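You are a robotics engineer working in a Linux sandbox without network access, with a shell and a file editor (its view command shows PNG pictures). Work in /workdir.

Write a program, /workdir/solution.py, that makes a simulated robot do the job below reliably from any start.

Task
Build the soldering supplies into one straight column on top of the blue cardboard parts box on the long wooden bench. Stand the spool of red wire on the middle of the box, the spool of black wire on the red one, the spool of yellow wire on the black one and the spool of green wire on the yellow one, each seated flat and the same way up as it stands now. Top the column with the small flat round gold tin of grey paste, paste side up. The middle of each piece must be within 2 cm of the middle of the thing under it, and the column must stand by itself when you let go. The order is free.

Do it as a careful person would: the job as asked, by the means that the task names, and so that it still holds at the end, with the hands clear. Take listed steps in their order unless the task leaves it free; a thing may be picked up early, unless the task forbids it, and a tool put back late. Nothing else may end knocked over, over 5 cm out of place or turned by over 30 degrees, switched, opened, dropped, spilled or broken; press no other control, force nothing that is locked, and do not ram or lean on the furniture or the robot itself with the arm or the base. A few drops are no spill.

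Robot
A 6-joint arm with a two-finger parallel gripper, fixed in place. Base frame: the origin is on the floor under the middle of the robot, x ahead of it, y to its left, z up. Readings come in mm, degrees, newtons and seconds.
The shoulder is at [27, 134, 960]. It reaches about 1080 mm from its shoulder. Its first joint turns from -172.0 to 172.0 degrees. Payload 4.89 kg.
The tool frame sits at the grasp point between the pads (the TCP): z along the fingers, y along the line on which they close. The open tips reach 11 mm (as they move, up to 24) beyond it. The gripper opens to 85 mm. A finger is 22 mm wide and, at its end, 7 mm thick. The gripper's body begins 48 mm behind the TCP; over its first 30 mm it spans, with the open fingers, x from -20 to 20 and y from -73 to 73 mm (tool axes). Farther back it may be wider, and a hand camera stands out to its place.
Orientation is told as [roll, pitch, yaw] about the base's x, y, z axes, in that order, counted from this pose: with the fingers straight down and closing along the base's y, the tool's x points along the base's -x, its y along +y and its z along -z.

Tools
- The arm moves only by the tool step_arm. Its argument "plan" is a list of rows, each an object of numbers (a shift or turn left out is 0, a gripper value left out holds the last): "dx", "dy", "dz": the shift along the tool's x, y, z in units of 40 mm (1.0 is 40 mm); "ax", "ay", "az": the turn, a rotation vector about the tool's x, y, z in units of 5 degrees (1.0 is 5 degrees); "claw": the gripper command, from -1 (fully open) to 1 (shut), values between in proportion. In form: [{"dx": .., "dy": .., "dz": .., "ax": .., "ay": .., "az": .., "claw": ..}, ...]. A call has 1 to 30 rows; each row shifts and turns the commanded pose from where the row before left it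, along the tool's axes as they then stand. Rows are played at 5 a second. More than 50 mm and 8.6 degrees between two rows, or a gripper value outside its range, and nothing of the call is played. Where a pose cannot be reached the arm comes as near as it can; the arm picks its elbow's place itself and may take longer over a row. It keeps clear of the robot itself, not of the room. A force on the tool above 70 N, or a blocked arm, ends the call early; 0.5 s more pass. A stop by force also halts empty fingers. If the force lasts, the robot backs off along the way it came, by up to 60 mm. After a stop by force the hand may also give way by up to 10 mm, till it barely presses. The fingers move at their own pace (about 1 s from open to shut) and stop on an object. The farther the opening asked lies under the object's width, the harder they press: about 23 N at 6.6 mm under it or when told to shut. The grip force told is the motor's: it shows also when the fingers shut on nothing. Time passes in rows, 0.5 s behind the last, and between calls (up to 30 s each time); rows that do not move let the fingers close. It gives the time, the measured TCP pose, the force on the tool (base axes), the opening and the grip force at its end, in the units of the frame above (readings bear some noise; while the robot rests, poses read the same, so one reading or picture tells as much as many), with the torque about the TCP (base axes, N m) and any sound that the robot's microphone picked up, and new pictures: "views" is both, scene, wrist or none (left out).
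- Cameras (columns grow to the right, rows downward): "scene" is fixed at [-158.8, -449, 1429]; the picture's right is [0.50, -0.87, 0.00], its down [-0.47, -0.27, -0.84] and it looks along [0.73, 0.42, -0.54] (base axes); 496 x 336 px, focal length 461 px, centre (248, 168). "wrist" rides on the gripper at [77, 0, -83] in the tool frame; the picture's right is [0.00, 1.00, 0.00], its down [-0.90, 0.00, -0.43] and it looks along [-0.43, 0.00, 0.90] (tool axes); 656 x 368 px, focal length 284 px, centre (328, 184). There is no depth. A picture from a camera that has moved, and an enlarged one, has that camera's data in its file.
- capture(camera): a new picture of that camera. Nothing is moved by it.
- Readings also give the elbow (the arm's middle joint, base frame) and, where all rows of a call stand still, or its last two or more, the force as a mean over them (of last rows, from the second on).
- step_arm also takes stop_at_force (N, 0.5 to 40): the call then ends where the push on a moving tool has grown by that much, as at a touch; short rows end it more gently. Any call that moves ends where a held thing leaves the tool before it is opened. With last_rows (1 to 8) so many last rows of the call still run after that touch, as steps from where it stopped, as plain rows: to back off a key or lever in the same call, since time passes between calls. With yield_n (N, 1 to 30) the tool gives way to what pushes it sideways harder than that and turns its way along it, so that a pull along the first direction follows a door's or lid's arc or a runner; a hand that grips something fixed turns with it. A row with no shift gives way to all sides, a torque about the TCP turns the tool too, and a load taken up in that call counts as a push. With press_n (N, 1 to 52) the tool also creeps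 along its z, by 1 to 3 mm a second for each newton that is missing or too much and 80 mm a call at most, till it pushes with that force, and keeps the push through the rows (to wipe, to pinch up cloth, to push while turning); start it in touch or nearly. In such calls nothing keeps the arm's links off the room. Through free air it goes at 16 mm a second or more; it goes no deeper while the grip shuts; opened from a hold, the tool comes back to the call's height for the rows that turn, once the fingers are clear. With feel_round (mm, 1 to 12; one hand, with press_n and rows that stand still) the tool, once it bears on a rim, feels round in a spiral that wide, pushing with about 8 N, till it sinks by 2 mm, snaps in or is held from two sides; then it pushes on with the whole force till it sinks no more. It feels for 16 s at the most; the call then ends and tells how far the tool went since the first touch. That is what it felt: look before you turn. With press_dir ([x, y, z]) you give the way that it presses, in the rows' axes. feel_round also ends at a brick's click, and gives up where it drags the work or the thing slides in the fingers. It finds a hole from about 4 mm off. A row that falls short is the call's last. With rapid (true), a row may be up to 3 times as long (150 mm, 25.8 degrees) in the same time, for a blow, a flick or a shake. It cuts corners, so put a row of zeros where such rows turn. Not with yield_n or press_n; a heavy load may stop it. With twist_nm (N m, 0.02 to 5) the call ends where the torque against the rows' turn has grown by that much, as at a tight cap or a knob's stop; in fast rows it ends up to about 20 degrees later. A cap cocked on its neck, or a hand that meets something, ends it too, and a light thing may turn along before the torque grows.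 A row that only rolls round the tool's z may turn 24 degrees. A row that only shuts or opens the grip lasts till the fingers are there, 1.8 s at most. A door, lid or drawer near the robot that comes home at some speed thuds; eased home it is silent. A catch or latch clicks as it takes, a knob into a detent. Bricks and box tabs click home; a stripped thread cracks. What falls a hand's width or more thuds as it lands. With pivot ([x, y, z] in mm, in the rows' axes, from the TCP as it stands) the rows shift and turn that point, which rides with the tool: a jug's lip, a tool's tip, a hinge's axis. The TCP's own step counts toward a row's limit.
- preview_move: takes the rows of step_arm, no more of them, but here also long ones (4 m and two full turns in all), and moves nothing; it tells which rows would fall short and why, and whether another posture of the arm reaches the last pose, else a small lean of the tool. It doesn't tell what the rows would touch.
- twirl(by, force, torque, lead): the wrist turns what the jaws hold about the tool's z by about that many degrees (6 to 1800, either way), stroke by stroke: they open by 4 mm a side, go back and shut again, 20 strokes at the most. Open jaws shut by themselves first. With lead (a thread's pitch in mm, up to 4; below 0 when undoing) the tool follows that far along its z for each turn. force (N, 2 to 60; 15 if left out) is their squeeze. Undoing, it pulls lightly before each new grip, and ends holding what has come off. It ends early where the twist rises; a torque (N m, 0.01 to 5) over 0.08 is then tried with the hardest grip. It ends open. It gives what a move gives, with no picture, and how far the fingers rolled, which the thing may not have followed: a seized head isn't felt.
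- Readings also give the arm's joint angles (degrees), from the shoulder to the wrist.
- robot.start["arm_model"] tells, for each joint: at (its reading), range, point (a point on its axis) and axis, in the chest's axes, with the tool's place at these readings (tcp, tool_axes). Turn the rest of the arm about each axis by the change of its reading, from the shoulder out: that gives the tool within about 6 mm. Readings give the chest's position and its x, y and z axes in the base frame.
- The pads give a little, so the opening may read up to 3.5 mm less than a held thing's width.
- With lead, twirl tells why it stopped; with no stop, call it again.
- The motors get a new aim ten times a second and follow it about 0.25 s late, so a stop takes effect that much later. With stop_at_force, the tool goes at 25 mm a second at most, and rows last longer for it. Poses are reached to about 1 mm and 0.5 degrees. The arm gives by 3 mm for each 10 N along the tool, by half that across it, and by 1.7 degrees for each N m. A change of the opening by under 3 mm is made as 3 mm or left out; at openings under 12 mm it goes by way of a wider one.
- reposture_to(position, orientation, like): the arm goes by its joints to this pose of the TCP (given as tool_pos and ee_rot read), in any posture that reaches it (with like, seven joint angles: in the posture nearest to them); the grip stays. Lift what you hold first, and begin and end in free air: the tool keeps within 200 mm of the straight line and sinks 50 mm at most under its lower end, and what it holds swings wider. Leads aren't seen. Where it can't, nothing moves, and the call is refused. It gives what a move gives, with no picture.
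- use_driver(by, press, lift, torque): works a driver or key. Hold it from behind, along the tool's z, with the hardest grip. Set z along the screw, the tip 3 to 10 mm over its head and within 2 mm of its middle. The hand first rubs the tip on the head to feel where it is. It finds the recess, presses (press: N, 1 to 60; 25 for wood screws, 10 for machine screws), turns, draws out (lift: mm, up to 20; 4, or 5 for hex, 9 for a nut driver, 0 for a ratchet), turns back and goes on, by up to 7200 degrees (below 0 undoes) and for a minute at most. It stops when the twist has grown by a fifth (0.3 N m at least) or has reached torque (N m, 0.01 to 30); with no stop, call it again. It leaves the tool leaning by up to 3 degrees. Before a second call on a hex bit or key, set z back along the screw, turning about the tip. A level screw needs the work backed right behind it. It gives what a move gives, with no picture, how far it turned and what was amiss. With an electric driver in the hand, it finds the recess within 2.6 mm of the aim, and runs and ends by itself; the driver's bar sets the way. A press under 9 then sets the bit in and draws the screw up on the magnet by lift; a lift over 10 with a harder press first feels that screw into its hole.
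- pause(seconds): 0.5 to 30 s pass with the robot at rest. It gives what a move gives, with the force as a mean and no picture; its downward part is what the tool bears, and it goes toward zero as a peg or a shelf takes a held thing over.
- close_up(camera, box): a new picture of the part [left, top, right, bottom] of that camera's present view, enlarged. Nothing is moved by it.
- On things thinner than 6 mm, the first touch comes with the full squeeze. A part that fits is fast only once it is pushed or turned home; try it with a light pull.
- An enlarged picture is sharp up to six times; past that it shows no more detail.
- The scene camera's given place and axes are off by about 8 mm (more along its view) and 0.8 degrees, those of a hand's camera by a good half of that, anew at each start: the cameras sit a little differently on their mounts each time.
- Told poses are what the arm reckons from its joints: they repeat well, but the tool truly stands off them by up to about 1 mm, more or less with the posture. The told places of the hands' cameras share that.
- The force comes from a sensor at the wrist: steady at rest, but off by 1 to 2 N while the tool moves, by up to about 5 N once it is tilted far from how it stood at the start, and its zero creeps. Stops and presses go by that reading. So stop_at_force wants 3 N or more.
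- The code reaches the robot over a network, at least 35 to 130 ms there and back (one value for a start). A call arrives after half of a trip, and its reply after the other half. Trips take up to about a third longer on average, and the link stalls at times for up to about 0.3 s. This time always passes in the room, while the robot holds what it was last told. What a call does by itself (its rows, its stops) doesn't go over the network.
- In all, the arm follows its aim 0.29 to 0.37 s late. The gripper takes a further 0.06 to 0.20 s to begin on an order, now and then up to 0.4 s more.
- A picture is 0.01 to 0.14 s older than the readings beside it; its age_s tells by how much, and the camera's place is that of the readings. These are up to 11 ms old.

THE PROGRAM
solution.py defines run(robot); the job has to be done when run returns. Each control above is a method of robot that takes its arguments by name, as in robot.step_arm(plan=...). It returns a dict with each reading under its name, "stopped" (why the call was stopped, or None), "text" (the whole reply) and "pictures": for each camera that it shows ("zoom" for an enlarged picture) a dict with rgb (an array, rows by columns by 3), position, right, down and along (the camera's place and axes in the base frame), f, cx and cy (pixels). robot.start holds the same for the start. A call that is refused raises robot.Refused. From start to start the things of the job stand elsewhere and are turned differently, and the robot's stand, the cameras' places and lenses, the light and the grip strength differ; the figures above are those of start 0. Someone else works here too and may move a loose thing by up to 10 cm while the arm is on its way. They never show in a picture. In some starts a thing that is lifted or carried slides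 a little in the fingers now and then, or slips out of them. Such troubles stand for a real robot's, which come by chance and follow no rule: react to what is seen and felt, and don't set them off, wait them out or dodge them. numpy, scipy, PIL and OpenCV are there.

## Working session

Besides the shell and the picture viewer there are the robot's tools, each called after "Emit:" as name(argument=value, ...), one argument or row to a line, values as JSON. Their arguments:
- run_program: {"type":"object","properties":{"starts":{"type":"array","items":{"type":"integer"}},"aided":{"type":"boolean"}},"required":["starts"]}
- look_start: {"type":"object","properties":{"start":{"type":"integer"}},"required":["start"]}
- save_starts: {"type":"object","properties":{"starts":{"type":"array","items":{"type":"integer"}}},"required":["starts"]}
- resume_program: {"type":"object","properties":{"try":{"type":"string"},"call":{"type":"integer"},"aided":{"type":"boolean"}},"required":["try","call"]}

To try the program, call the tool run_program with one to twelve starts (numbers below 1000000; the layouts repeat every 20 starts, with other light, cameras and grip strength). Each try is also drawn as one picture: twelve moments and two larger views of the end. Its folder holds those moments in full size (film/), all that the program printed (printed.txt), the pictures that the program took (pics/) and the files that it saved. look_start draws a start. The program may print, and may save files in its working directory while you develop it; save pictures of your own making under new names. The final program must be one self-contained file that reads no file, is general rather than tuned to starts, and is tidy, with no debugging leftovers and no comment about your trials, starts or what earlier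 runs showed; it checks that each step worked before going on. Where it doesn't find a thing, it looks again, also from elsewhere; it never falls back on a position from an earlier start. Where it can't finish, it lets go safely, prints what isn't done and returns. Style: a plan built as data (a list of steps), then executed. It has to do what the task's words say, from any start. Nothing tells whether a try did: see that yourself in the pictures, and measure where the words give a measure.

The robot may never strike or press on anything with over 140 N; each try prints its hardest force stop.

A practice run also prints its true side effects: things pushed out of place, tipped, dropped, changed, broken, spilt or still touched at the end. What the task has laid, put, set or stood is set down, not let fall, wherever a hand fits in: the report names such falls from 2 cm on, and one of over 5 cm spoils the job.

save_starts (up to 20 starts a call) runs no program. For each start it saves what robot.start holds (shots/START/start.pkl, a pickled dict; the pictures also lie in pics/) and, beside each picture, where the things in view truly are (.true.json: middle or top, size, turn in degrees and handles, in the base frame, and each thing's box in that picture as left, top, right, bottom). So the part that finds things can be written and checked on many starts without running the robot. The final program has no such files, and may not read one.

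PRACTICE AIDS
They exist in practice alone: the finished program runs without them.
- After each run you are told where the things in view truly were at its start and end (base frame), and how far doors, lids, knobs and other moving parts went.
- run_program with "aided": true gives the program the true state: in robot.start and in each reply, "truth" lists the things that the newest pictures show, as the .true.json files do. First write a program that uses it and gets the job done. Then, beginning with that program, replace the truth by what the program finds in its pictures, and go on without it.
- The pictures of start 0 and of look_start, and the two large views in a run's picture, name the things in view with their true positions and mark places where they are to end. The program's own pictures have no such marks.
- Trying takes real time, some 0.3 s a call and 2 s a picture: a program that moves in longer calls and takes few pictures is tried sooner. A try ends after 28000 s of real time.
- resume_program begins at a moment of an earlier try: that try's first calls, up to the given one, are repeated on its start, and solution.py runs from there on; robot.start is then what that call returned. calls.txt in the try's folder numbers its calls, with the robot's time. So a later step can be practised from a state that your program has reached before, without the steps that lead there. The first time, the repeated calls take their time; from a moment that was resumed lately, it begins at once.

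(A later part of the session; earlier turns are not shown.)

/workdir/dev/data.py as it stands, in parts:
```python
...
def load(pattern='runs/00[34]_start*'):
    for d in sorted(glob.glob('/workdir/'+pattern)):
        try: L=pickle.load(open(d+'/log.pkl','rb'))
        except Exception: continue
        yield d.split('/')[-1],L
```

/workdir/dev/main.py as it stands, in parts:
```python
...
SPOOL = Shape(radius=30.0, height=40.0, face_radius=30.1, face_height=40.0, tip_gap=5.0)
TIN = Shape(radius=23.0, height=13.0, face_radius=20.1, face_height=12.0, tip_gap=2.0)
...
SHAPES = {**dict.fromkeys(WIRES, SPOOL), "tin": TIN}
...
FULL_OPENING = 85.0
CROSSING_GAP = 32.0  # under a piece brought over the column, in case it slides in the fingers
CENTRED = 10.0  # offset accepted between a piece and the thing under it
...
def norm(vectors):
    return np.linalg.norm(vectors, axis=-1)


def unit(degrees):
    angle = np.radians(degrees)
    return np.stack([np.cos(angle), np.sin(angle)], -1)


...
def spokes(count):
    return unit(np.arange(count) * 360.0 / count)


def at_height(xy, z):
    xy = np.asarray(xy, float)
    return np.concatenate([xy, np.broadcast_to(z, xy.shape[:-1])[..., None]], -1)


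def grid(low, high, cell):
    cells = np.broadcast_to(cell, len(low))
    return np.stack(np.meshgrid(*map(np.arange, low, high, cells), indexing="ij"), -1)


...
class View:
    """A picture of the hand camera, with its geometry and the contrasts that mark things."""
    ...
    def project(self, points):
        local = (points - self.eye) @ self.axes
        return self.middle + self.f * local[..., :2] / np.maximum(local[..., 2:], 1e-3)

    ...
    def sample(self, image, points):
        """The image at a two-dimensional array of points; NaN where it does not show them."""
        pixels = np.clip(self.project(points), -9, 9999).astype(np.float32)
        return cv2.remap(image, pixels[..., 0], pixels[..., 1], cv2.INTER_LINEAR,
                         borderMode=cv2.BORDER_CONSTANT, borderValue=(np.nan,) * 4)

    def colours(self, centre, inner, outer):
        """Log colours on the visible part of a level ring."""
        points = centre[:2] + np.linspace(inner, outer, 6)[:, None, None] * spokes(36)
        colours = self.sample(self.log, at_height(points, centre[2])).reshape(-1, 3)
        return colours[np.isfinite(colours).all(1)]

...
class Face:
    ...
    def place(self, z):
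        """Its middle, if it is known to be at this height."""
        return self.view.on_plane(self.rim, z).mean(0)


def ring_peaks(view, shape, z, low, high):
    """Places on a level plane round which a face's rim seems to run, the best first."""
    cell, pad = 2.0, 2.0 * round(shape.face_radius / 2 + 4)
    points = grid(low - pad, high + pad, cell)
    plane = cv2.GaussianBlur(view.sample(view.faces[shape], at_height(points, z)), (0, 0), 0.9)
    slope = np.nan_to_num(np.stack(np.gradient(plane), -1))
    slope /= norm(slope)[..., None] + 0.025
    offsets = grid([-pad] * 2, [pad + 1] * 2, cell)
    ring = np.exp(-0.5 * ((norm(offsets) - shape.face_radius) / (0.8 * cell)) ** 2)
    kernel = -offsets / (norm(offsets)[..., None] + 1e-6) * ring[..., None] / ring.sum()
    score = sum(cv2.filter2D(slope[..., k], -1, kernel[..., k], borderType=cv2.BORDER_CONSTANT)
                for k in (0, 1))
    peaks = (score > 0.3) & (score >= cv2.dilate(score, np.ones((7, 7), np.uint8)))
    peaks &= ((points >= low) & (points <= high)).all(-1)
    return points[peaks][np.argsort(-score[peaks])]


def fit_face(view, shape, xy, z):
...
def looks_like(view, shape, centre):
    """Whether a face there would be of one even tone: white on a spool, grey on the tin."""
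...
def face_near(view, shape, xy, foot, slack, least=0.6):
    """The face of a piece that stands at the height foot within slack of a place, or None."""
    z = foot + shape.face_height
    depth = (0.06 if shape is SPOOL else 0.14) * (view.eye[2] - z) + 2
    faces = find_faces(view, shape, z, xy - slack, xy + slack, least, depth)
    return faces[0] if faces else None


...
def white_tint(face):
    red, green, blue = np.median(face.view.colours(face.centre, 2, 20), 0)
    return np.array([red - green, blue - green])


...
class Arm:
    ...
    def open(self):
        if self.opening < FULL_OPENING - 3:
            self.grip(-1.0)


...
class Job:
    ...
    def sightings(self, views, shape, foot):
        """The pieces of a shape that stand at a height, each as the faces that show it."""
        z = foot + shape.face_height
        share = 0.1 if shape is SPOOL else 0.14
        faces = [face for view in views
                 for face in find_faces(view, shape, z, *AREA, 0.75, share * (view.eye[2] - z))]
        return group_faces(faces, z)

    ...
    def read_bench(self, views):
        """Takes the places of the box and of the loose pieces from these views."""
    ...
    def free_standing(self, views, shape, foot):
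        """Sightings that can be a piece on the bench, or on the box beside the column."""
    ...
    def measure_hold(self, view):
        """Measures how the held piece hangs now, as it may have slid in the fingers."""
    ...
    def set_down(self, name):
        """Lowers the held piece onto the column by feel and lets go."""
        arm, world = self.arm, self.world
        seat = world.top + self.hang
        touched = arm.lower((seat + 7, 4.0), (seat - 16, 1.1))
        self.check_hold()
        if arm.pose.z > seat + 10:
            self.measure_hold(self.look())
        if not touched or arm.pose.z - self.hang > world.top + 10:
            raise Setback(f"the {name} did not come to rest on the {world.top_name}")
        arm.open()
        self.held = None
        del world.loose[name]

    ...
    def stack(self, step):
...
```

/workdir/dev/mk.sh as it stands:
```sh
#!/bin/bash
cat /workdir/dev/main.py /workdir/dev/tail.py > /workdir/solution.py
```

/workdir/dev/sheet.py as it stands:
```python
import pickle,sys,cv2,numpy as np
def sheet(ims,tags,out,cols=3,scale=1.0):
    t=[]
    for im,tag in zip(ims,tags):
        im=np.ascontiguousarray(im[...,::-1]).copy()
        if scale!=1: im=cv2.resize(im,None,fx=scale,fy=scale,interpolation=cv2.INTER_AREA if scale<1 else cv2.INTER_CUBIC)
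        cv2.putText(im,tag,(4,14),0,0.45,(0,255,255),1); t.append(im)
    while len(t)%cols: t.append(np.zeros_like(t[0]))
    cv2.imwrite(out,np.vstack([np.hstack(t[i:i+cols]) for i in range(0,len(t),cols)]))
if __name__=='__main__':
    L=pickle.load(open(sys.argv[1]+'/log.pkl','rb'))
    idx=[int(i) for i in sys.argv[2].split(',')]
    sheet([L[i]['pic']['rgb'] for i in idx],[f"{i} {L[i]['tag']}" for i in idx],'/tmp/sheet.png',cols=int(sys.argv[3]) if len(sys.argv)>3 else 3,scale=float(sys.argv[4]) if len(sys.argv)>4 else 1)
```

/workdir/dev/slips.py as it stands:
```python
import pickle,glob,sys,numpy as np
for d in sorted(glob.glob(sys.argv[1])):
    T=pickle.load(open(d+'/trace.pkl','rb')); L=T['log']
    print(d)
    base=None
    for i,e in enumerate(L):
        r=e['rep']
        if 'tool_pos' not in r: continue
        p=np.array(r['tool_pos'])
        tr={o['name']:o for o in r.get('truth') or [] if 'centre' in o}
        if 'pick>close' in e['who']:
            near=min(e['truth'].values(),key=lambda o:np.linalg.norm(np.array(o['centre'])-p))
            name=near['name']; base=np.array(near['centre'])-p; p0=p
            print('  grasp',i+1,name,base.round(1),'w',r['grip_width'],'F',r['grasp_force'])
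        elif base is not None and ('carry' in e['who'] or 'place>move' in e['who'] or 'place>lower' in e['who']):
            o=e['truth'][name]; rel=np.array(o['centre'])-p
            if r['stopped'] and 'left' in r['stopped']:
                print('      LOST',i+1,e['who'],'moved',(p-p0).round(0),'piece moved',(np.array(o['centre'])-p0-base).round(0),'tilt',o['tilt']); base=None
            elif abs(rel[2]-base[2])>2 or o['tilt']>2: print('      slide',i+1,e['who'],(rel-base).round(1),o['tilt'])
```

Emit:
run_program(
  starts=[40,41,42,43,44,45,46,47,48,49,50,51],
  aided=true,
)

```text
start 40: the program ran to its end; ended at 150 s after 93 calls; force stops 0; side effects: none; picture: runs/009_start40/film.png
truly, at the start (base frame, mm): red wire spool middle [523.0, 63.0, 800.0], turned 126.0 degrees; capacitors box middle [581.0, -128.0, 810.0], turned -102.0 degrees; black wire spool middle [507.0, -289.0, 800.0], turned 115.0 degrees; yellow wire spool middle [655.0, 298.0, 800.0], turned -68.0 degrees; green wire spool middle [563.0, -395.0, 800.0], turned 17.0 degrees; tin of solder paste middle [659.0, -366.0, 786.0], turned -47.0 degrees
truly, at the end (base frame, mm): red wire spool middle [583.0, -127.0, 860.0], turned 144.0 degrees; capacitors box middle [581.0, -128.0, 810.0], turned -102.0 degrees; black wire spool middle [583.0, -128.0, 900.0], turned 119.0 degrees; yellow wire spool middle [584.0, -127.0, 940.0], turned -48.0 degrees; green wire spool middle [584.0, -127.0, 980.0], turned 31.0 degrees; tin of solder paste middle [583.0, -128.0, 1006.0], turned 1.0 degrees; blank cassette middle [780.0, -145.0, 789.0], turned -90.0 degrees
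truly, parts that move: monitor amplifier power switch slides from 0 (shut) to 12 (open) mm: 0 at the start, 0 to 0 on the way, 0 at the end; tape recorder record key slides from 0 (shut) to 2 (open) mm: -0 at the start, -0 to -0 on the way, -0 at the end; tape recorder play key slides from 0 (shut) to 2 (open) mm: -0 at the start, -0 to -0 on the way, -0 at the end; tape recorder rewind key slides from 0 (shut) to 2 (open) mm: -0 at the start, -0 to -0 on the way, -0 at the end; master fader slides from 0 (shut) to 60 (open) mm: 0 at the start, 0 to 0 on the way, 0 at the end; disc tray slides from 0 (shut) to 145 (open) mm: 0 at the start, 0 to 0 on the way, 0 at the end
The red spool stands on the box.
The black spool stands on the red spool.
The yellow spool stands on the black spool.
The green spool stands on the yellow spool.
The tin stands on the green spool.
The column is built and checked.

start 41: the program ran to its end; ended at 246 s after 147 calls; force stops 0; side effects: none; picture: runs/009_start41/film.png
truly, at the start (base frame, mm): red wire spool middle [663.0, 185.0, 800.0], turned 0.0 degrees; capacitors box middle [685.0, 13.0, 810.0], turned 89.0 degrees; black wire spool middle [654.0, -432.0, 800.0], turned -31.0 degrees; yellow wire spool middle [552.0, 309.0, 800.0], turned 41.0 degrees; green wire spool middle [516.0, -287.0, 800.0], turned -79.0 degrees; tin of solder paste middle [552.0, -438.0, 786.0], turned -95.0 degrees; blank cassette middle [830.0, -95.0, 789.0], turned -90.0 degrees; rehearsal cassette middle [850.0, -250.0, 785.0], turned -82.0 degrees; orange tape tray middle [830.0, -30.0, 788.0], turned -90.0 degrees; demo cassette middle [830.0, 35.0, 789.0], turned -90.0 degrees
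truly, at the end (base frame, mm): red wire spool middle [686.0, 12.0, 860.0], turned -26.0 degrees; capacitors box middle [685.0, 13.0, 810.0], turned 89.0 degrees; black wire spool middle [686.0, 12.0, 900.0], turned -1.0 degrees; yellow wire spool middle [688.0, 13.0, 940.0], turned 70.0 degrees; green wire spool middle [686.0, 11.0, 980.0], turned -61.0 degrees; tin of solder paste middle [687.0, 11.0, 1006.0], turned -34.0 degrees
truly, parts that move: tape recorder record key slides from 0 (shut) to 2 (open) mm: -0 at the start, -0 to -0 on the way, -0 at the end; tape recorder play key slides from 0 (shut) to 2 (open) mm: -0 at the start, -0 to -0 on the way, -0 at the end; tape recorder stop key slides from 0 (shut) to 2 (open) mm: -0 at the start, -0 to -0 on the way, -0 at the end; tape recorder forward key slides from 0 (shut) to 2 (open) mm: -0 at the start, -0 to -0 on the way, -0 at the end; tape recorder rewind key slides from 0 (shut) to 2 (open) mm: -0 at the start, -0 to -0 on the way, -0 at the end; disc tray slides from 0 (shut) to 145 (open) mm: 0 at the start, 0 to 0 on the way, 0 at the end; master fader slides from 0 (shut) to 60 (open) mm: 0 at the start, 0 to 0 on the way, 0 at the end; tone fader slides from 0 (shut) to 60 (open) mm: 0 at the start, 0 to 0 on the way, 0 at the end
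The red spool stands on the box.
Setback: a move was stopped in row 10: the held thing left the tool; the commanded pose is now the measured one.
Setback: a move was stopped in row 9: the held thing left the tool; the commanded pose is now the measured one.
The black spool stands on the red spool.
The yellow spool stands on the black spool.
The green spool stands on the yellow spool.
Setback: the tin is not seated on the middle of the green spool.
Stopped: the tin was not found standing anywhere.
Not done: the tin onto the green spool.

start 42: the program ran to its end; ended at 177 s after 104 calls; force stops 0; side effects: none; picture: runs/009_start42/film.png
truly, at the start (base frame, mm): red wire spool middle [543.0, 93.0, 800.0], turned 49.0 degrees; capacitors box middle [661.0, -198.0, 810.0], turned 61.0 degrees; black wire spool middle [528.0, -383.0, 800.0], turned 76.0 degrees; yellow wire spool middle [524.0, 419.0, 800.0], turned 114.0 degrees; green wire spool middle [656.0, -497.0, 800.0], turned 40.0 degrees; tin of solder paste middle [515.0, -228.0, 786.0], turned 160.0 degrees
truly, at the end (base frame, mm): red wire spool middle [662.0, -199.0, 860.0], turned 49.0 degrees; capacitors box middle [661.0, -198.0, 810.0], turned 61.0 degrees; black wire spool middle [663.0, -200.0, 900.0], turned 76.0 degrees; yellow wire spool middle [663.0, -200.0, 940.0], turned 117.0 degrees; green wire spool middle [663.0, -201.0, 980.0], turned 41.0 degrees; tin of solder paste middle [661.0, -200.0, 1006.0], turned 154.0 degrees; rehearsal cassette middle [850.0, -250.0, 785.0], turned -82.0 degrees; blank cassette middle [830.0, -95.0, 789.0], turned -90.0 degrees
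truly, parts that move: tape recorder record key slides from 0 (shut) to 2 (open) mm: -0 at the start, -0 to -0 on the way, -0 at the end; tape recorder play key slides from 0 (shut) to 2 (open) mm: -0 at the start, -0 to -0 on the way, -0 at the end; master fader slides from 0 (shut) to 60 (open) mm: 0 at the start, 0 to 0 on the way, 0 at the end; tape recorder rewind key slides from 0 (shut) to 2 (open) mm: -0 at the start, -0 to -0 on the way, -0 at the end; tape recorder forward key slides from 0 (shut) to 2 (open) mm: -0 at the start, -0 to -0 on the way, -0 at the end; tape recorder stop key slides from 0 (shut) to 2 (open) mm: -0 at the start, -0 to -0 on the way, -0 at the end; disc recorder play key slides from 0 (shut) to 2 (open) mm: -0 at the start, -0 to -0 on the way, -0 at the end
The red spool stands on the box.
The black spool stands on the red spool.
Setback: a move was stopped in row 10: the held thing left the tool; the commanded pose is now the measured one.
The yellow spool stands on the black spool.
The green spool stands on the yellow spool.
The tin stands on the green spool.
The column is built and checked.

start 43: the program ran to its end; ended at 176 s after 104 calls; force stops 0; side effects: none; picture: runs/009_start43/film.png
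truly, at the start (base frame, mm): red wire spool middle [733.0, 253.0, 800.0], turned 3.0 degrees; capacitors box middle [682.0, -24.0, 810.0], turned -174.0 degrees; black wire spool middle [700.0, -404.0, 800.0], turned 104.0 degrees; yellow wire spool middle [528.0, 362.0, 800.0], turned -128.0 degrees; green wire spool middle [710.0, -161.0, 800.0], turned -179.0 degrees; tin of solder paste middle [682.0, -504.0, 786.0], turned 147.0 degrees
truly, at the end (base frame, mm): red wire spool middle [682.0, -25.0, 860.0], turned -15.0 degrees; capacitors box middle [682.0, -24.0, 810.0], turned -174.0 degrees; black wire spool middle [682.0, -27.0, 900.0], turned 104.0 degrees; yellow wire spool middle [683.0, -26.0, 940.0], turned -143.0 degrees; green wire spool middle [684.0, -26.0, 980.0], turned 177.0 degrees; tin of solder paste middle [684.0, -26.0, 1006.0], turned -142.0 degrees; blank cassette middle [830.0, -145.0, 789.0], turned -90.0 degrees; orange tape tray middle [830.0, -80.0, 788.0], turned -90.0 degrees; demo cassette middle [830.0, -15.0, 789.0], turned -90.0 degrees; rehearsal cassette middle [850.0, -300.0, 785.0], turned -82.0 degrees; gold jack adapter middle [832.0, 131.0, 790.0], turned -90.0 degrees
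truly, parts that move: phono fader slides from 0 (shut) to 60 (open) mm: 0 at the start, 0 to 0 on the way, 0 at the end; tape recorder stop key slides from 0 (shut) to 2 (open) mm: -0 at the start, -0 to -0 on the way, -0 at the end; tape recorder forward key slides from 0 (shut) to 2 (open) mm: -0 at the start, -0 to -0 on the way, -0 at the end; tape recorder rewind key slides from 0 (shut) to 2 (open) mm: -0 at the start, -0 to -0 on the way, -0 at the end; tape recorder play key slides from 0 (shut) to 2 (open) mm: -0 at the start, -0 to -0 on the way, -0 at the end; tape recorder record key slides from 0 (shut) to 2 (open) mm: -0 at the start, -0 to -0 on the way, -0 at the end; master fader slides from 0 (shut) to 60 (open) mm: 0 at the start, 0 to 0 on the way, 0 at the end; monitor amplifier power switch slides from 0 (shut) to 12 (open) mm: 0 at the start, 0 to 0 on the way, 0 at the end
The red spool stands on the box.
The black spool stands on the red spool.
The yellow spool stands on the black spool.
The green spool stands on the yellow spool.
Setback: a move was stopped in row 6: the held thing left the tool; the commanded pose is now the measured one.
The tin stands on the green spool.
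The column is built and checked.

start 44: the program ran to its end; ended at 164 s after 101 calls; force stops 0; side effects: none; picture: runs/009_start44/film.png
truly, at the start (base frame, mm): red wire spool middle [648.0, 43.0, 800.0], turned 12.0 degrees; capacitors box middle [504.0, -49.0, 810.0], turned -97.0 degrees; black wire spool middle [591.0, -181.0, 800.0], turned 14.0 degrees; yellow wire spool middle [667.0, 197.0, 800.0], turned 20.0 degrees; green wire spool middle [631.0, -320.0, 800.0], turned -78.0 degrees; tin of solder paste middle [581.0, -485.0, 786.0], turned -124.0 degrees
truly, at the end (base frame, mm): red wire spool middle [506.0, -49.0, 860.0], turned 12.0 degrees; capacitors box middle [504.0, -49.0, 810.0], turned -97.0 degrees; black wire spool middle [507.0, -50.0, 900.0], turned 14.0 degrees; yellow wire spool middle [507.0, -51.0, 940.0], turned 45.0 degrees; green wire spool middle [507.0, -50.0, 980.0], turned -57.0 degrees; tin of solder paste middle [506.0, -52.0, 1006.0], turned -73.0 degrees
truly, parts that move: monitor amplifier power switch slides from 0 (shut) to 12 (open) mm: 0 at the start, 0 to 0 on the way, 0 at the end; tape recorder record key slides from 0 (shut) to 2 (open) mm: -0 at the start, -0 to -0 on the way, -0 at the end; tape recorder play key slides from 0 (shut) to 2 (open) mm: -0 at the start, -0 to -0 on the way, -0 at the end; tape recorder rewind key slides from 0 (shut) to 2 (open) mm: -0 at the start, -0 to -0 on the way, -0 at the end; tape recorder stop key slides from 0 (shut) to 2 (open) mm: -0 at the start, -0 to -0 on the way, -0 at the end; tape recorder forward key slides from 0 (shut) to 2 (open) mm: -0 at the start, -0 to -0 on the way, -0 at the end
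The red spool stands on the box.
The black spool stands on the red spool.
The yellow spool stands on the black spool.
The green spool stands on the yellow spool.
Setback: the tin is not between the fingers.
The tin stands on the green spool.
The column is built and checked.

start 45: the program ran to its end; ended at 244 s after 149 calls; force stops 0; side effects: none; picture: runs/009_start45/film.png
truly, at the start (base frame, mm): red wire spool middle [625.0, 367.0, 800.0], turned -164.0 degrees; capacitors box middle [622.0, 9.0, 810.0], turned -45.0 degrees; black wire spool middle [607.0, -196.0, 800.0], turned -138.0 degrees; yellow wire spool middle [698.0, 464.0, 800.0], turned 23.0 degrees; green wire spool middle [675.0, -488.0, 800.0], turned 80.0 degrees; tin of solder paste middle [759.0, -606.0, 786.0], turned 74.0 degrees; gold jack adapter middle [882.0, 181.0, 790.0], turned -90.0 degrees; silver jack adapter middle [882.0, 205.0, 790.0], turned -90.0 degrees; gold jack adapter middle [882.0, 229.0, 790.0], turned -90.0 degrees; silver jack adapter middle [882.0, 251.0, 790.0], turned -90.0 degrees; gold jack adapter middle [882.0, 277.0, 790.0], turned -90.0 degrees; teal adapter tray middle [880.0, 240.0, 790.0], turned -90.0 degrees; silver jack adapter middle [882.0, 301.0, 790.0], turned -90.0 degrees; demo cassette middle [880.0, 35.0, 789.0], turned -90.0 degrees; orange tape tray middle [880.0, -30.0, 788.0], turned -90.0 degrees
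truly, at the end (base frame, mm): red wire spool middle [622.0, 7.0, 860.0], turned -169.0 degrees; capacitors box middle [622.0, 9.0, 810.0], turned -45.0 degrees; black wire spool middle [621.0, 6.0, 900.0], turned -138.0 degrees; yellow wire spool middle [623.0, 6.0, 940.0], turned 23.0 degrees; green wire spool middle [622.0, 5.0, 980.0], turned 81.0 degrees; tin of solder paste middle [622.0, 6.0, 1006.0], turned 42.0 degrees
truly, parts that move: turntable pitch fader slides from 0 (shut) to 50 (open) mm: 25 at the start, 25 to 25 on the way, 25 at the end; tape recorder record key slides from 0 (shut) to 2 (open) mm: -0 at the start, -0 to -0 on the way, -0 at the end; tape recorder play key slides from 0 (shut) to 2 (open) mm: -0 at the start, -0 to -0 on the way, -0 at the end; tape recorder rewind key slides from 0 (shut) to 2 (open) mm: -0 at the start, -0 to -0 on the way, -0 at the end; disc tray slides from 0 (shut) to 145 (open) mm: 0 at the start, 0 to 0 on the way, 0 at the end; monitor amplifier volume knob turns from 0 (shut) to 270 (open) degrees: 0 at the start, 0 to 0 on the way, 0 at the end; tape recorder stop key slides from 0 (shut) to 2 (open) mm: -0 at the start, -0 to -0 on the way, -0 at the end; tape recorder forward key slides from 0 (shut) to 2 (open) mm: -0 at the start, -0 to -0 on the way, -0 at the end
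Setback: a move was stopped in row 7: the held thing left the tool; the commanded pose is now the measured one.
Setback: a move was stopped in row 8: the held thing left the tool; the commanded pose is now the measured one.
Setback: a move was stopped in row 4: the held thing left the tool; the commanded pose is now the measured one.
The red spool stands on the box.
The black spool stands on the red spool.
The yellow spool stands on the black spool.
The green spool stands on the yellow spool.
Setback: a move was stopped in row 5: the held thing left the tool; the commanded pose is now the measured one.
The tin stands on the green spool.
The column is built and checked.

start 46: the program ran to its end; ended at 154 s after 93 calls; force stops 0; side effects: none; picture: runs/009_start46/film.png
truly, at the start (base frame, mm): red wire spool middle [480.0, 107.0, 800.0], turned 66.0 degrees; capacitors box middle [625.0, -134.0, 810.0], turned -175.0 degrees; black wire spool middle [494.0, -402.0, 800.0], turned 14.0 degrees; yellow wire spool middle [521.0, 21.0, 800.0], turned 95.0 degrees; green wire spool middle [557.0, -528.0, 800.0], turned -9.0 degrees; tin of solder paste middle [498.0, -642.0, 786.0], turned 179.0 degrees
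truly, at the end (base frame, mm): red wire spool middle [625.0, -136.0, 860.0], turned 54.0 degrees; capacitors box middle [625.0, -134.0, 810.0], turned -175.0 degrees; black wire spool middle [626.0, -137.0, 900.0], turned -11.0 degrees; yellow wire spool middle [625.0, -137.0, 940.0], turned 79.0 degrees; green wire spool middle [627.0, -135.0, 980.0], turned 20.0 degrees; tin of solder paste middle [624.0, -135.0, 1006.0], turned 179.0 degrees; blank cassette middle [780.0, -145.0, 789.0], turned -90.0 degrees; orange tape tray middle [780.0, -80.0, 788.0], turned -90.0 degrees; rehearsal cassette middle [800.0, -300.0, 785.0], turned -82.0 degrees; demo cassette middle [780.0, -15.0, 789.0], turned -90.0 degrees
truly, parts that move: monitor amplifier power switch slides from 0 (shut) to 12 (open) mm: 0 at the start, 0 to 0 on the way, 0 at the end; disc fader slides from 0 (shut) to 60 (open) mm: 0 at the start, 0 to 0 on the way, 0 at the end; tape recorder record key slides from 0 (shut) to 2 (open) mm: -0 at the start, -0 to -0 on the way, -0 at the end; tape recorder play key slides from 0 (shut) to 2 (open) mm: -0 at the start, -0 to -0 on the way, -0 at the end; tape recorder rewind key slides from 0 (shut) to 2 (open) mm: -0 at the start, -0 to -0 on the way, -0 at the end; master fader slides from 0 (shut) to 60 (open) mm: 0 at the start, 0 to 0 on the way, 0 at the end; tape recorder forward key slides from 0 (shut) to 2 (open) mm: -0 at the start, -0 to -0 on the way, -0 at the end; tape recorder stop key slides from 0 (shut) to 2 (open) mm: -0 at the start, -0 to -0 on the way, -0 at the end
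The red spool stands on the box.
The black spool stands on the red spool.
The yellow spool stands on the black spool.
The green spool stands on the yellow spool.
The tin stands on the green spool.
The column is built and checked.

start 47: the program ran to its end; ended at 153 s after 93 calls; force stops 0; side effects: none; picture: runs/009_start47/film.png
truly, at the start (base frame, mm): red wire spool middle [577.0, 212.0, 800.0], turned 32.0 degrees; capacitors box middle [628.0, -46.0, 810.0], turned 61.0 degrees; black wire spool middle [707.0, -310.0, 800.0], turned -20.0 degrees; yellow wire spool middle [591.0, 379.0, 800.0], turned 106.0 degrees; green wire spool middle [569.0, -387.0, 800.0], turned -151.0 degrees; tin of solder paste middle [721.0, -654.0, 786.0], turned 107.0 degrees; demo cassette middle [830.0, -15.0, 789.0], turned -90.0 degrees; gold jack adapter middle [832.0, 131.0, 790.0], turned -90.0 degrees; silver jack adapter middle [832.0, 155.0, 790.0], turned -90.0 degrees; gold jack adapter middle [832.0, 179.0, 790.0], turned -90.0 degrees; orange tape tray middle [830.0, -80.0, 788.0], turned -90.0 degrees; silver jack adapter middle [832.0, 201.0, 790.0], turned -90.0 degrees; teal adapter tray middle [830.0, 190.0, 790.0], turned -90.0 degrees; gold jack adapter middle [832.0, 227.0, 790.0], turned -90.0 degrees
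truly, at the end (base frame, mm): red wire spool middle [628.0, -46.0, 860.0], turned 32.0 degrees; capacitors box middle [628.0, -46.0, 810.0], turned 61.0 degrees; black wire spool middle [629.0, -47.0, 900.0], turned -21.0 degrees; yellow wire spool middle [629.0, -47.0, 940.0], turned 106.0 degrees; green wire spool middle [627.0, -48.0, 980.0], turned -151.0 degrees; tin of solder paste middle [625.0, -51.0, 1006.0], turned 136.0 degrees; blank cassette middle [830.0, -145.0, 789.0], turned -90.0 degrees; orange tape tray middle [830.0, -80.0, 788.0], turned -90.0 degrees; demo cassette middle [830.0, -15.0, 789.0], turned -90.0 degrees
truly, parts that move: tape recorder stop key slides from 0 (shut) to 2 (open) mm: -0 at the start, -0 to -0 on the way, -0 at the end; tape recorder forward key slides from 0 (shut) to 2 (open) mm: -0 at the start, -0 to -0 on the way, -0 at the end; tape recorder rewind key slides from 0 (shut) to 2 (open) mm: -0 at the start, -0 to -0 on the way, -0 at the end; tape recorder play key slides from 0 (shut) to 2 (open) mm: -0 at the start, -0 to -0 on the way, -0 at the end; tape recorder record key slides from 0 (shut) to 2 (open) mm: -0 at the start, -0 to -0 on the way, -0 at the end
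The red spool stands on the box.
The black spool stands on the red spool.
The yellow spool stands on the black spool.
The green spool stands on the yellow spool.
The tin stands on the green spool.
The column is built and checked.

start 48: the program ran to its end; ended at 149 s after 95 calls; force stops 0; side effects: none; picture: runs/009_start48/film.png
truly, at the start (base frame, mm): red wire spool middle [493.0, 86.0, 800.0], turned -84.0 degrees; capacitors box middle [578.0, -84.0, 810.0], turned -6.0 degrees; black wire spool middle [604.0, -356.0, 800.0], turned 142.0 degrees; yellow wire spool middle [555.0, 262.0, 800.0], turned 144.0 degrees; green wire spool middle [496.0, -289.0, 800.0], turned -137.0 degrees; tin of solder paste middle [461.0, -461.0, 786.0], turned 87.0 degrees; gold jack adapter middle [782.0, 81.0, 790.0], turned -90.0 degrees; silver jack adapter middle [782.0, 105.0, 790.0], turned -90.0 degrees; gold jack adapter middle [782.0, 129.0, 790.0], turned -90.0 degrees; silver jack adapter middle [782.0, 151.0, 790.0], turned -90.0 degrees; teal adapter tray middle [780.0, 140.0, 790.0], turned -90.0 degrees; gold jack adapter middle [782.0, 177.0, 790.0], turned -90.0 degrees; demo cassette middle [780.0, -65.0, 789.0], turned -90.0 degrees; silver jack adapter middle [782.0, 201.0, 790.0], turned -90.0 degrees; orange tape tray middle [780.0, -130.0, 788.0], turned -90.0 degrees; blank cassette middle [780.0, -195.0, 789.0], turned -90.0 degrees
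truly, at the end (base frame, mm): red wire spool middle [580.0, -83.0, 860.0], turned -64.0 degrees; capacitors box middle [578.0, -84.0, 810.0], turned -6.0 degrees; black wire spool middle [577.0, -84.0, 900.0], turned 167.0 degrees; yellow wire spool middle [579.0, -83.0, 940.0], turned 166.0 degrees; green wire spool middle [579.0, -83.0, 980.0], turned -113.0 degrees; tin of solder paste middle [580.0, -83.0, 1006.0], turned 137.0 degrees; blank cassette middle [780.0, -195.0, 789.0], turned -90.0 degrees; orange tape tray middle [780.0, -130.0, 788.0], turned -90.0 degrees; demo cassette middle [780.0, -65.0, 789.0], turned -90.0 degrees
truly, parts that move: tape recorder stop key slides from 0 (shut) to 2 (open) mm: -0 at the start, -0 to -0 on the way, -0 at the end; tape recorder forward key slides from 0 (shut) to 2 (open) mm: -0 at the start, -0 to -0 on the way, -0 at the end; tape recorder rewind key slides from 0 (shut) to 2 (open) mm: -0 at the start, -0 to -0 on the way, -0 at the end; tape recorder play key slides from 0 (shut) to 2 (open) mm: -0 at the start, -0 to -0 on the way, -0 at the end; tape recorder record key slides from 0 (shut) to 2 (open) mm: -0 at the start, -0 to -0 on the way, -0 at the end
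The red spool stands on the box.
The black spool stands on the red spool.
The yellow spool stands on the black spool.
The green spool stands on the yellow spool.
The tin stands on the green spool.
The column is built and checked.

start 49: the program ran to its end; ended at 169 s after 104 calls; force stops 0; side effects: none; picture: runs/009_start49/film.png
truly, at the start (base frame, mm): red wire spool middle [614.0, 207.0, 800.0], turned -155.0 degrees; capacitors box middle [573.0, 23.0, 810.0], turned -164.0 degrees; black wire spool middle [580.0, -176.0, 800.0], turned -177.0 degrees; yellow wire spool middle [650.0, 325.0, 800.0], turned -140.0 degrees; green wire spool middle [632.0, -578.0, 800.0], turned 25.0 degrees; tin of solder paste middle [556.0, -431.0, 786.0], turned 115.0 degrees; demo cassette middle [830.0, 35.0, 789.0], turned -90.0 degrees; orange tape tray middle [830.0, -30.0, 788.0], turned -90.0 degrees; blank cassette middle [830.0, -95.0, 789.0], turned -90.0 degrees; gold jack adapter middle [832.0, 181.0, 790.0], turned -90.0 degrees; silver jack adapter middle [832.0, 205.0, 790.0], turned -90.0 degrees; gold jack adapter middle [832.0, 229.0, 790.0], turned -90.0 degrees; silver jack adapter middle [832.0, 251.0, 790.0], turned -90.0 degrees; teal adapter tray middle [830.0, 240.0, 790.0], turned -90.0 degrees; gold jack adapter middle [832.0, 277.0, 790.0], turned -90.0 degrees; rehearsal cassette middle [850.0, -250.0, 785.0], turned -82.0 degrees
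truly, at the end (base frame, mm): red wire spool middle [573.0, 22.0, 860.0], turned -157.0 degrees; capacitors box middle [573.0, 23.0, 810.0], turned -164.0 degrees; black wire spool middle [571.0, 22.0, 900.0], turned -177.0 degrees; yellow wire spool middle [574.0, 23.0, 940.0], turned -151.0 degrees; green wire spool middle [573.0, 22.0, 980.0], turned 10.0 degrees; tin of solder paste middle [574.0, 23.0, 1006.0], turned 73.0 degrees
truly, parts that move: tape recorder stop key slides from 0 (shut) to 2 (open) mm: -0 at the start, -0 to -0 on the way, -0 at the end; tape recorder forward key slides from 0 (shut) to 2 (open) mm: -0 at the start, -0 to -0 on the way, -0 at the end; tape recorder rewind key slides from 0 (shut) to 2 (open) mm: -0 at the start, -0 to -0 on the way, -0 at the end; tape recorder play key slides from 0 (shut) to 2 (open) mm: -0 at the start, -0 to -0 on the way, -0 at the end; tape recorder record key slides from 0 (shut) to 2 (open) mm: -0 at the start, -0 to -0 on the way, -0 at the end
The red spool stands on the box.
The black spool stands on the red spool.
The yellow spool stands on the black spool.
Setback: a move was stopped in row 16: the held thing left the tool; the commanded pose is now the measured one.
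The green spool stands on the yellow spool.
The tin stands on the green spool.
The column is built and checked.

start 50: the program ran to its end; ended at 182 s after 112 calls; force stops 0; side effects: none; picture: runs/009_start50/film.png
truly, at the start (base frame, mm): red wire spool middle [746.0, 182.0, 800.0], turned -47.0 degrees; capacitors box middle [684.0, -83.0, 810.0], turned -20.0 degrees; black wire spool middle [741.0, -341.0, 800.0], turned 155.0 degrees; yellow wire spool middle [733.0, 369.0, 800.0], turned 55.0 degrees; green wire spool middle [572.0, -406.0, 800.0], turned -20.0 degrees; tin of solder paste middle [786.0, -553.0, 786.0], turned 33.0 degrees
truly, at the end (base frame, mm): red wire spool middle [684.0, -85.0, 860.0], turned -42.0 degrees; capacitors box middle [684.0, -83.0, 810.0], turned -20.0 degrees; black wire spool middle [686.0, -87.0, 900.0], turned 155.0 degrees; yellow wire spool middle [685.0, -87.0, 940.0], turned 70.0 degrees; green wire spool middle [684.0, -87.0, 980.0], turned -25.0 degrees; tin of solder paste middle [685.0, -88.0, 1006.0], turned 72.0 degrees; blank cassette middle [880.0, -95.0, 789.0], turned -90.0 degrees; orange tape tray middle [880.0, -30.0, 788.0], turned -90.0 degrees
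truly, parts that move: tape recorder record key slides from 0 (shut) to 2 (open) mm: -0 at the start, -0 to -0 on the way, -0 at the end; tape recorder play key slides from 0 (shut) to 2 (open) mm: -0 at the start, -0 to -0 on the way, -0 at the end; tape recorder stop key slides from 0 (shut) to 2 (open) mm: -0 at the start, -0 to -0 on the way, -0 at the end; tape recorder forward key slides from 0 (shut) to 2 (open) mm: -0 at the start, -0 to -0 on the way, -0 at the end; tape recorder rewind key slides from 0 (shut) to 2 (open) mm: -0 at the start, -0 to -0 on the way, -0 at the end; tone fader slides from 0 (shut) to 60 (open) mm: 0 at the start, 0 to 0 on the way, 0 at the end; turntable pitch fader slides from 0 (shut) to 50 (open) mm: 25 at the start, 25 to 25 on the way, 25 at the end; disc tray slides from 0 (shut) to 145 (open) mm: 0 at the start, 0 to 0 on the way, 0 at the end
The red spool stands on the box.
The black spool stands on the red spool.
Setback: a move was stopped in row 5: the held thing left the tool; the commanded pose is now the measured one.
The yellow spool stands on the black spool.
The green spool stands on the yellow spool.
Setback: the tin is not between the fingers.
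The tin stands on the green spool.
The column is built and checked.

start 51: the program ran to its end; ended at 162 s after 93 calls; force stops 0; side effects: none; picture: runs/009_start51/film.png
truly, at the start (base frame, mm): red wire spool middle [659.0, 373.0, 800.0], turned -149.0 degrees; capacitors box middle [662.0, -75.0, 810.0], turned 68.0 degrees; black wire spool middle [731.0, -439.0, 800.0], turned 22.0 degrees; yellow wire spool middle [539.0, 199.0, 800.0], turned -111.0 degrees; green wire spool middle [609.0, -440.0, 800.0], turned -43.0 degrees; tin of solder paste middle [520.0, -383.0, 786.0], turned 138.0 degrees; blank cassette middle [830.0, -95.0, 789.0], turned -90.0 degrees; orange tape tray middle [830.0, -30.0, 788.0], turned -90.0 degrees; demo cassette middle [830.0, 35.0, 789.0], turned -90.0 degrees
truly, at the end (base frame, mm): red wire spool middle [661.0, -74.0, 860.0], turned -149.0 degrees; capacitors box middle [662.0, -75.0, 810.0], turned 68.0 degrees; black wire spool middle [663.0, -74.0, 900.0], turned 34.0 degrees; yellow wire spool middle [662.0, -74.0, 940.0], turned -111.0 degrees; green wire spool middle [661.0, -73.0, 980.0], turned -43.0 degrees; tin of solder paste middle [661.0, -74.0, 1006.0], turned 176.0 degrees; blank cassette middle [830.0, -95.0, 789.0], turned -90.0 degrees; orange tape tray middle [830.0, -30.0, 788.0], turned -90.0 degrees; rehearsal cassette middle [850.0, -250.0, 785.0], turned -82.0 degrees; demo cassette middle [830.0, 35.0, 789.0], turned -90.0 degrees
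truly, parts that move: phono fader slides from 0 (shut) to 60 (open) mm: 0 at the start, 0 to 0 on the way, 0 at the end; tape fader slides from 0 (shut) to 60 (open) mm: 0 at the start, 0 to 0 on the way, 0 at the end; tape recorder record key slides from 0 (shut) to 2 (open) mm: -0 at the start, -0 to -0 on the way, -0 at the end; tape recorder play key slides from 0 (shut) to 2 (open) mm: -0 at the start, -0 to -0 on the way, -0 at the end; tape recorder stop key slides from 0 (shut) to 2 (open) mm: -0 at the start, -0 to -0 on the way, -0 at the end; tape recorder forward key slides from 0 (shut) to 2 (open) mm: -0 at the start, -0 to -0 on the way, -0 at the end; tape recorder rewind key slides from 0 (shut) to 2 (open) mm: -0 at the start, -0 to -0 on the way, -0 at the end; master fader slides from 0 (shut) to 60 (open) mm: 0 at the start, 0 to 0 on the way, 0 at the end
The red spool stands on the box.
The black spool stands on the red spool.
The yellow spool stands on the black spool.
The green spool stands on the yellow spool.
The tin stands on the green spool.
The column is built and checked.
```

```bash
cd /workdir && python3 dev/slips.py 'runs/009_*' | grep -v grasp; cat > dev/t41.py <<'EOF'
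import pickle,sys,numpy as np
sys.path.insert(0,'dev')
import main as m
from sheet import sheet
T=pickle.load(open('runs/009_start41/trace.pkl','rb')); L=T['log']
print(T['bench'],T['mount'])
ims=[];tags=[]
E=[(i,e) for i,e in enumerate(L) if e['call']=='capture' and 'check_top' in e['who']][-3:]
for i,e in E:
    v=m.View(e['rep']['pictures']['wrist'],T['mount']); z=T['bench']+220+12; xy=np.array([687.,11])
    f=m.fit_face(v,m.TIN,xy,z)
    c=v.colours(m.at_height(xy,z),2,14)
    print(i+1,m.ring_peaks(v,m.TIN,z,xy-32,xy+32),m.looks_like(v,m.TIN,m.at_height(xy,z)),np.median(c,0),f and (f.centre,f.quality),0.14*(v.eye[2]-z)+2)
    px=v.project(m.at_height(xy,z)).astype(int); im=np.pad(v.picture['rgb'],((60,60),(60,60),(0,0)))
    ims.append(im[px[1]:px[1]+120,px[0]:px[0]+120]); tags.append(str(i+1))
sheet(ims,tags,'dev/o.png',3,2.5)
EOF
python3 dev/t41.py
```

```text
runs/009_start40
runs/009_start41
      LOST 36 stack>carry>move moved [  7. 235.  48.] piece moved [ -1. 150.   0.] tilt 0
      LOST 47 stack>carry>move moved [ 11. 178.  47.] piece moved [  7. 117.   0.] tilt 0
runs/009_start42
      LOST 51 stack>carry>move moved [  80. -226.   48.] piece moved [  44. -118.    0.] tilt 0
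      slide 62 stack>carry>move [-0.4  0.5 -6.9] 0
      slide 64 stack>carry>move [-0.2  0.1 -6.8] 0
      slide 92 stack>carry>move [-0.2  0.3 -6.7] 0
      slide 94 stack>carry>move [ 0.6  0.8 -7.2] 0
runs/009_start43
      LOST 81 stack>carry>move moved [ -1. 151.  21.] piece moved [ 0. 36. -1.] tilt 0
      slide 92 stack>carry>move [ 0.4 -0.9 -2.5] 0
      slide 94 stack>carry>move [ 1.1 -1.3 -3.3] 0
runs/009_start44
      slide 68 stack>carry>move [-0.5 -1.3 -3. ] 0
runs/009_start45
      LOST 21 stack>carry>move moved [ -19. -137.   48.] piece moved [ -5. -68.   0.] tilt 0
      LOST 32 stack>carry>move moved [ -25. -148.   48.] piece moved [ -19. -136.    0.] tilt 0
      LOST 49 stack>carry>move moved [ -5. -10.  48.] piece moved [-2. -1.  0.] tilt 0
      slide 68 stack>carry>move [ 0.1  0.7 -3.7] 0
      LOST 126 stack>carry>move moved [-24. 130.  21.] piece moved [-6. 33. -1.] tilt 0
runs/009_start46
      slide 51 stack>carry>move [ -1.   -0.2 -18.9] 1
      slide 53 stack>carry>move [ -0.6   0.3 -19.1] 1
runs/009_start47
runs/009_start48
      slide 36 stack>carry>move [  1.3  -2.8 -20.9] 9
      slide 38 stack>carry>move [  1.   -3.3 -21.1] 8
      slide 70 stack>carry>move [ 0.  -0.2 -3.2] 1
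runs/009_start49
      slide 21 stack>carry>move [  1.2   0.4 -24.8] 3
      slide 23 stack>carry>move [  1.    0.4 -24.4] 3
      LOST 66 stack>carry>move moved [-32. 438.  48.] piece moved [-16. 334.   0.] tilt 0
runs/009_start50
      slide 21 stack>carry>move [  0.2   0.1 -15.3] 1
      slide 23 stack>carry>move [  0.1   0.1 -15.6] 2
      LOST 51 stack>carry>move moved [ -2. -88.  48.] piece moved [-1. -8.  0.] tilt 0
      slide 62 stack>carry>move [ -0.5  -0.3 -12.3] 0
      slide 64 stack>carry>move [  0.8  -0.2 -19.5] 0
      slide 77 stack>carry>move [ -0.6   0.2 -28.4] 1
      slide 79 stack>carry>move [ -1.    0.6 -28.6] 1
runs/009_start51
782.1097681037951 [ 1.63750647 -1.68713754  0.76916108  0.21978857  0.29529122 -0.38961622]
117 [[669. -19.]] True [4.774675 4.817325 4.799657] (array([ 685.82032381,    9.01324652, 1017.77061938]), np.float64(1.0)) 24.50809168985362
119 [[661.  25.]] True [4.7401214 4.7826777 4.761212 ] (array([ 684.93984952,   11.5401621 , 1021.15987034]), np.float64(1.0)) 37.023030886319546
121 [[659.  -5.]
 [717.  -3.]] True [4.812579  4.8549767 4.8352804] (array([ 685.16850021,    9.75705947, 1018.66153022]), np.float64(1.0)) 28.694332751759127
```

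View /workdir/dev/o.png

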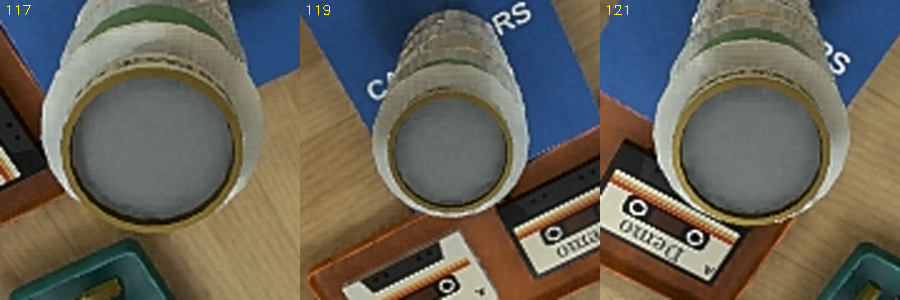

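```bash
cd /workdir && cat > dev/ring.py <<'EOF'
import pickle,glob,sys,numpy as np,cv2,collections
sys.path.insert(0,'dev')
import main as m
from main import *
def score(view,shape,z,xy,cell,dr=0):
    low,high=xy-6,xy+6
    pad=2.0*round(shape.face_radius/2+4)
    points=grid(low-pad,high+pad,cell)
    plane=cv2.GaussianBlur(view.sample(view.faces[shape],at_height(points,z)),(0,0),0.9)
    slope=np.nan_to_num(np.stack(np.gradient(plane),-1)); slope/=norm(slope)[...,None]+0.025*cell/2
    offsets=grid([-pad]*2,[pad+cell/2]*2,cell)
    ring=np.exp(-0.5*((norm(offsets)-shape.face_radius-dr)/(0.8*cell))**2)
    kernel=-offsets/(norm(offsets)[...,None]+1e-6)*ring[...,None]/ring.sum()
    s=sum(cv2.filter2D(slope[...,k],-1,kernel[...,k],borderType=cv2.BORDER_CONSTANT) for k in(0,1))
    return s[((points>=low)&(points<=high)).all(-1)].max()
R=collections.defaultdict(list)
for d in sorted(glob.glob('runs/00[6789]_*')):
    T=pickle.load(open(d+'/trace.pkl','rb')); L=T['log']
    for i,e in enumerate(L):
        if 'tool_pos' in e['rep']: p=np.array(e['rep']['tool_pos'])
        if e['call']!='capture' or 'inspect' in e['who']: continue
        v=None
        for o in e['rep']['truth']:
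            if not('tin of' in o['name'] or 'wire spool' in o['name']): continue
            sh=TIN if 'tin of' in o['name'] else SPOOL
            c=np.array(o['centre'],float); z=c[2]+(6 if sh is TIN else 20)+T['bench']-780
            w=e['who']; kind='survey' if 'tour' in w else 'top' if 'check_top' in w else 'hover' if 'look_from' in w else 'pick' if 'pick' in w else 'held'
            if kind!='survey' and (norm(c[:2]-p[:2])>15): continue
            if kind=='survey' and c[2]>830: continue
            if kind=='top' and p[2]-z>100+5: continue
            if kind=='held' and p[2]-z>25: continue
            v=v or View(e['rep']['pictures']['wrist'],T['mount'])
            px=v.project(at_height(c[:2]+sh.radius*spokes(8),z))
            if (px<0).any() or (px>[656,368]).any(): continue
            f=fit_face(v,sh,c[:2],z)
            R['tin' if sh is TIN else 'spool',kind].append([score(v,sh,z,c[:2],2),score(v,sh,z,c[:2],2,-1.5),score(v,sh,z,c[:2],1),f.quality if f else 0,looks_like(v,sh,at_height(c[:2],z))])
np.set_printoptions(precision=2,suppress=True,linewidth=150)
for k,A in sorted(R.items()):
    A=np.array(A,float); print(k,len(A),'min',A.min(0),'p10',np.percentile(A,10,0),'med',np.median(A,0))
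EOF
python3 dev/ring.py
```

```text
('spool', 'held') 220 min [0.54 0.53 0.62 0.5  1.  ] p10 [0.6  0.62 0.7  0.64 1.  ] med [0.71 0.73 0.84 0.75 1.  ]
('spool', 'hover') 149 min [0.29 0.31 0.32 0.43 0.  ] p10 [0.89 0.87 0.94 0.97 1.  ] med [0.9  0.88 0.95 0.99 1.  ]
('spool', 'pick') 119 min [0.57 0.59 0.67 0.64 1.  ] p10 [0.66 0.66 0.76 0.75 1.  ] med [0.77 0.76 0.9  0.82 1.  ]
('spool', 'survey') 613 min [0.21 0.16 0.29 0.29 0.  ] p10 [0.9  0.88 0.93 0.93 1.  ] med [0.91 0.89 0.94 0.99 1.  ]
('spool', 'top') 260 min [0.2  0.13 0.24 0.29 0.  ] p10 [0.28 0.23 0.3  0.4  1.  ] med [0.72 0.72 0.79 0.91 1.  ]
('tin', 'held') 65 min [0.3  0.57 0.66 0.76 1.  ] p10 [0.45 0.73 0.72 0.84 1.  ] med [0.55 0.76 0.79 0.99 1.  ]
('tin', 'hover') 45 min [0.66 0.59 0.78 1.   1.  ] p10 [0.78 0.78 0.89 1.   1.  ] med [0.81 0.83 0.91 1.   1.  ]
('tin', 'pick') 40 min [0.3  0.46 0.63 0.86 1.  ] p10 [0.6  0.73 0.75 0.96 1.  ] med [0.67 0.81 0.83 1.   1.  ]
('tin', 'survey') 147 min [0.13 0.11 0.11 0.   0.  ] p10 [0.66 0.72 0.74 0.88 1.  ] med [0.77 0.78 0.84 1.   1.  ]
('tin', 'top') 32 min [0.29 0.39 0.67 1.   1.  ] p10 [0.47 0.69 0.79 1.   1.  ] med [0.55 0.74 0.84 1.   1.  ]
```

```bash
cd /workdir && python3 - <<'EOF'
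s=open('dev/main.py').read()
def rep(a,b,n=1):
    global s
    assert s.count(a)==n,(s.count(a),a)
    s=s.replace(a,b)
rep('''    cell, pad = 2.0, 2.0 * round(shape.face_radius / 2 + 4)
''','''    cell = 2.0 if shape is SPOOL else 1.0  # the tin's rim is thin
    pad = 2.0 * round(shape.face_radius / 2 + 4)
''')
rep('norm(slope)[..., None] + 0.025','norm(slope)[..., None] + 0.0125 * cell')
rep('grid([-pad] * 2, [pad + 1] * 2, cell)','grid([-pad] * 2, [pad + cell] * 2, cell)')
rep('np.ones((7, 7), np.uint8)))\n    peaks &=','np.ones((9, 9), np.uint8)))\n    peaks &=')
rep('CROSSING_GAP = 32.0','CROSSING_GAP = 38.0')
rep('(seat + 7, 4.0)','(seat + 7, 4.5)')
open('dev/main.py','w').write(s)
EOF
cat > dev/replay.py <<'EOF'
"""Runs the perception of main.py over the logged pictures and compares with the truth."""
import pickle,glob,sys,numpy as np,collections,time
from multiprocessing import Pool
sys.path.insert(0,'dev')
from main import *
NAME={'red wire spool':'red spool','black wire spool':'black spool','yellow wire spool':'yellow spool','green wire spool':'green spool','tin of solder paste':'tin'}
def one(d):
    out=[];R=collections.defaultdict(list)
    T=pickle.load(open(d+'/trace.pkl','rb')); L=T['log']
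    class Rb: start=T['start']
    j=Job(Rb); j.mount=T['mount']; j.world.bench=T['bench']
    views=[View(e['rep']['pictures']['wrist'],j.mount) for e in L[:14] if e['call']=='capture']
    sp=j.sightings(views,SPOOL,j.world.bench); j.white=np.median([white_tint(f) for g in sp for f in g],0)
    j.read_bench(views)
    for k,n in NAME.items():
        if n not in j.world.loose or norm(j.world.loose[n][:2]-L[13]['truth'][k]['centre'][:2])>6: out.append((d,'survey miss',n))
    tins=j.free_standing(views,TIN,j.world.bench)+[g for g in j.sightings(views,TIN,j.world.bench) if norm(g[0].place(792)-j.world.loose.get('tin',np.zeros(3))[:2])<10]
    R['tin groups'].append([len(tins),max(map(len,tins)) if tins else 0])
    if len(tins)>1: out.append((d,'tins',[(g[0].place(792).round(),len(g)) for g in tins]))
    for i,e in enumerate(L):
        if 'tool_pos' in e['rep']: j.arm.reading=e['rep']
        if e['call']!='capture' or 'tour' in e['who'] or 'inspect' in e['who']: continue
        p=j.arm.pose; w=e['who']
        cand=[o for k,o in e['truth'].items() if k in NAME]
        o=min(cand,key=lambda o:np.linalg.norm(np.array(o['centre'])-p.point)); n=NAME[o['name']]; sh=SHAPES[n]
        foot=np.array(o['centre'],float)-[0,0,6 if sh is TIN else 20]
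        if norm(foot[:2]-p.xy)>12: continue
        v=View(e['rep']['pictures']['wrist'],j.mount); k='tin' if sh is TIN else 'spool'
        if w.endswith('pick>look'):
            j.held=n; j.hang=p.z-j.world.bench; j.ahead=0
            if not face_near(v,sh,p.xy,j.world.bench,10,least=.4): out.append((d,i+1,'pick miss'))
        elif 'check_top' in w or 'hover' in w:
            f=face_near(v,sh,foot[:2],foot[2]+j.world.bench-780,32)
            if not f: out.append((d,i+1,w,'miss'))
            else: R['top',k].append(f.place(foot[2]+j.world.bench-780+sh.face_height)-foot[:2])
        elif 'look_from' not in w:
            j.ahead=None; j.measure_hold(v)
            if j.ahead is None: out.append((d,i+1,'hold miss',o['tilt'])); j.ahead=0
            R['hold',k].append([j.ahead-(foot[:2]-p.xy)@unit(p.yaw),j.hang-(p.z-foot[2])])
    return out,dict(R)
if __name__=='__main__':
    R=collections.defaultdict(list)
    for out,r in Pool(4).map(one,sorted(glob.glob(sys.argv[1]))):
        for x in out: print(*x)
        for k,v in r.items(): R[k]+=v
    np.set_printoptions(precision=2,suppress=True,linewidth=150)
    for k,A in R.items(): A=np.array(A,float); print(k,len(A),'min',A.min(0),'mean',A.mean(0),'max',A.max(0))
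EOF
time python3 dev/replay.py 'runs/00[6789]_*'
```

```text
tin groups 32 min [1. 2.] mean [1.   3.78] max [1. 6.]
('top', 'spool') 284 min [-1.03 -2.44] mean [ 1.15 -0.37] max [3.95 2.75]
('hold', 'spool') 258 min [-3.02 -4.16] mean [ 0.36 -1.11] max [4.18 2.6 ]
('top', 'tin') 79 min [-1.98 -2.6 ] mean [ 0.6  -0.29] max [3.06 2.68]
('hold', 'tin') 65 min [-1.98 -2.25] mean [1.32 0.15] max [5.77 3.36]
real	3m1.499s
user	5m41.771s
sys	0m14.102s
```

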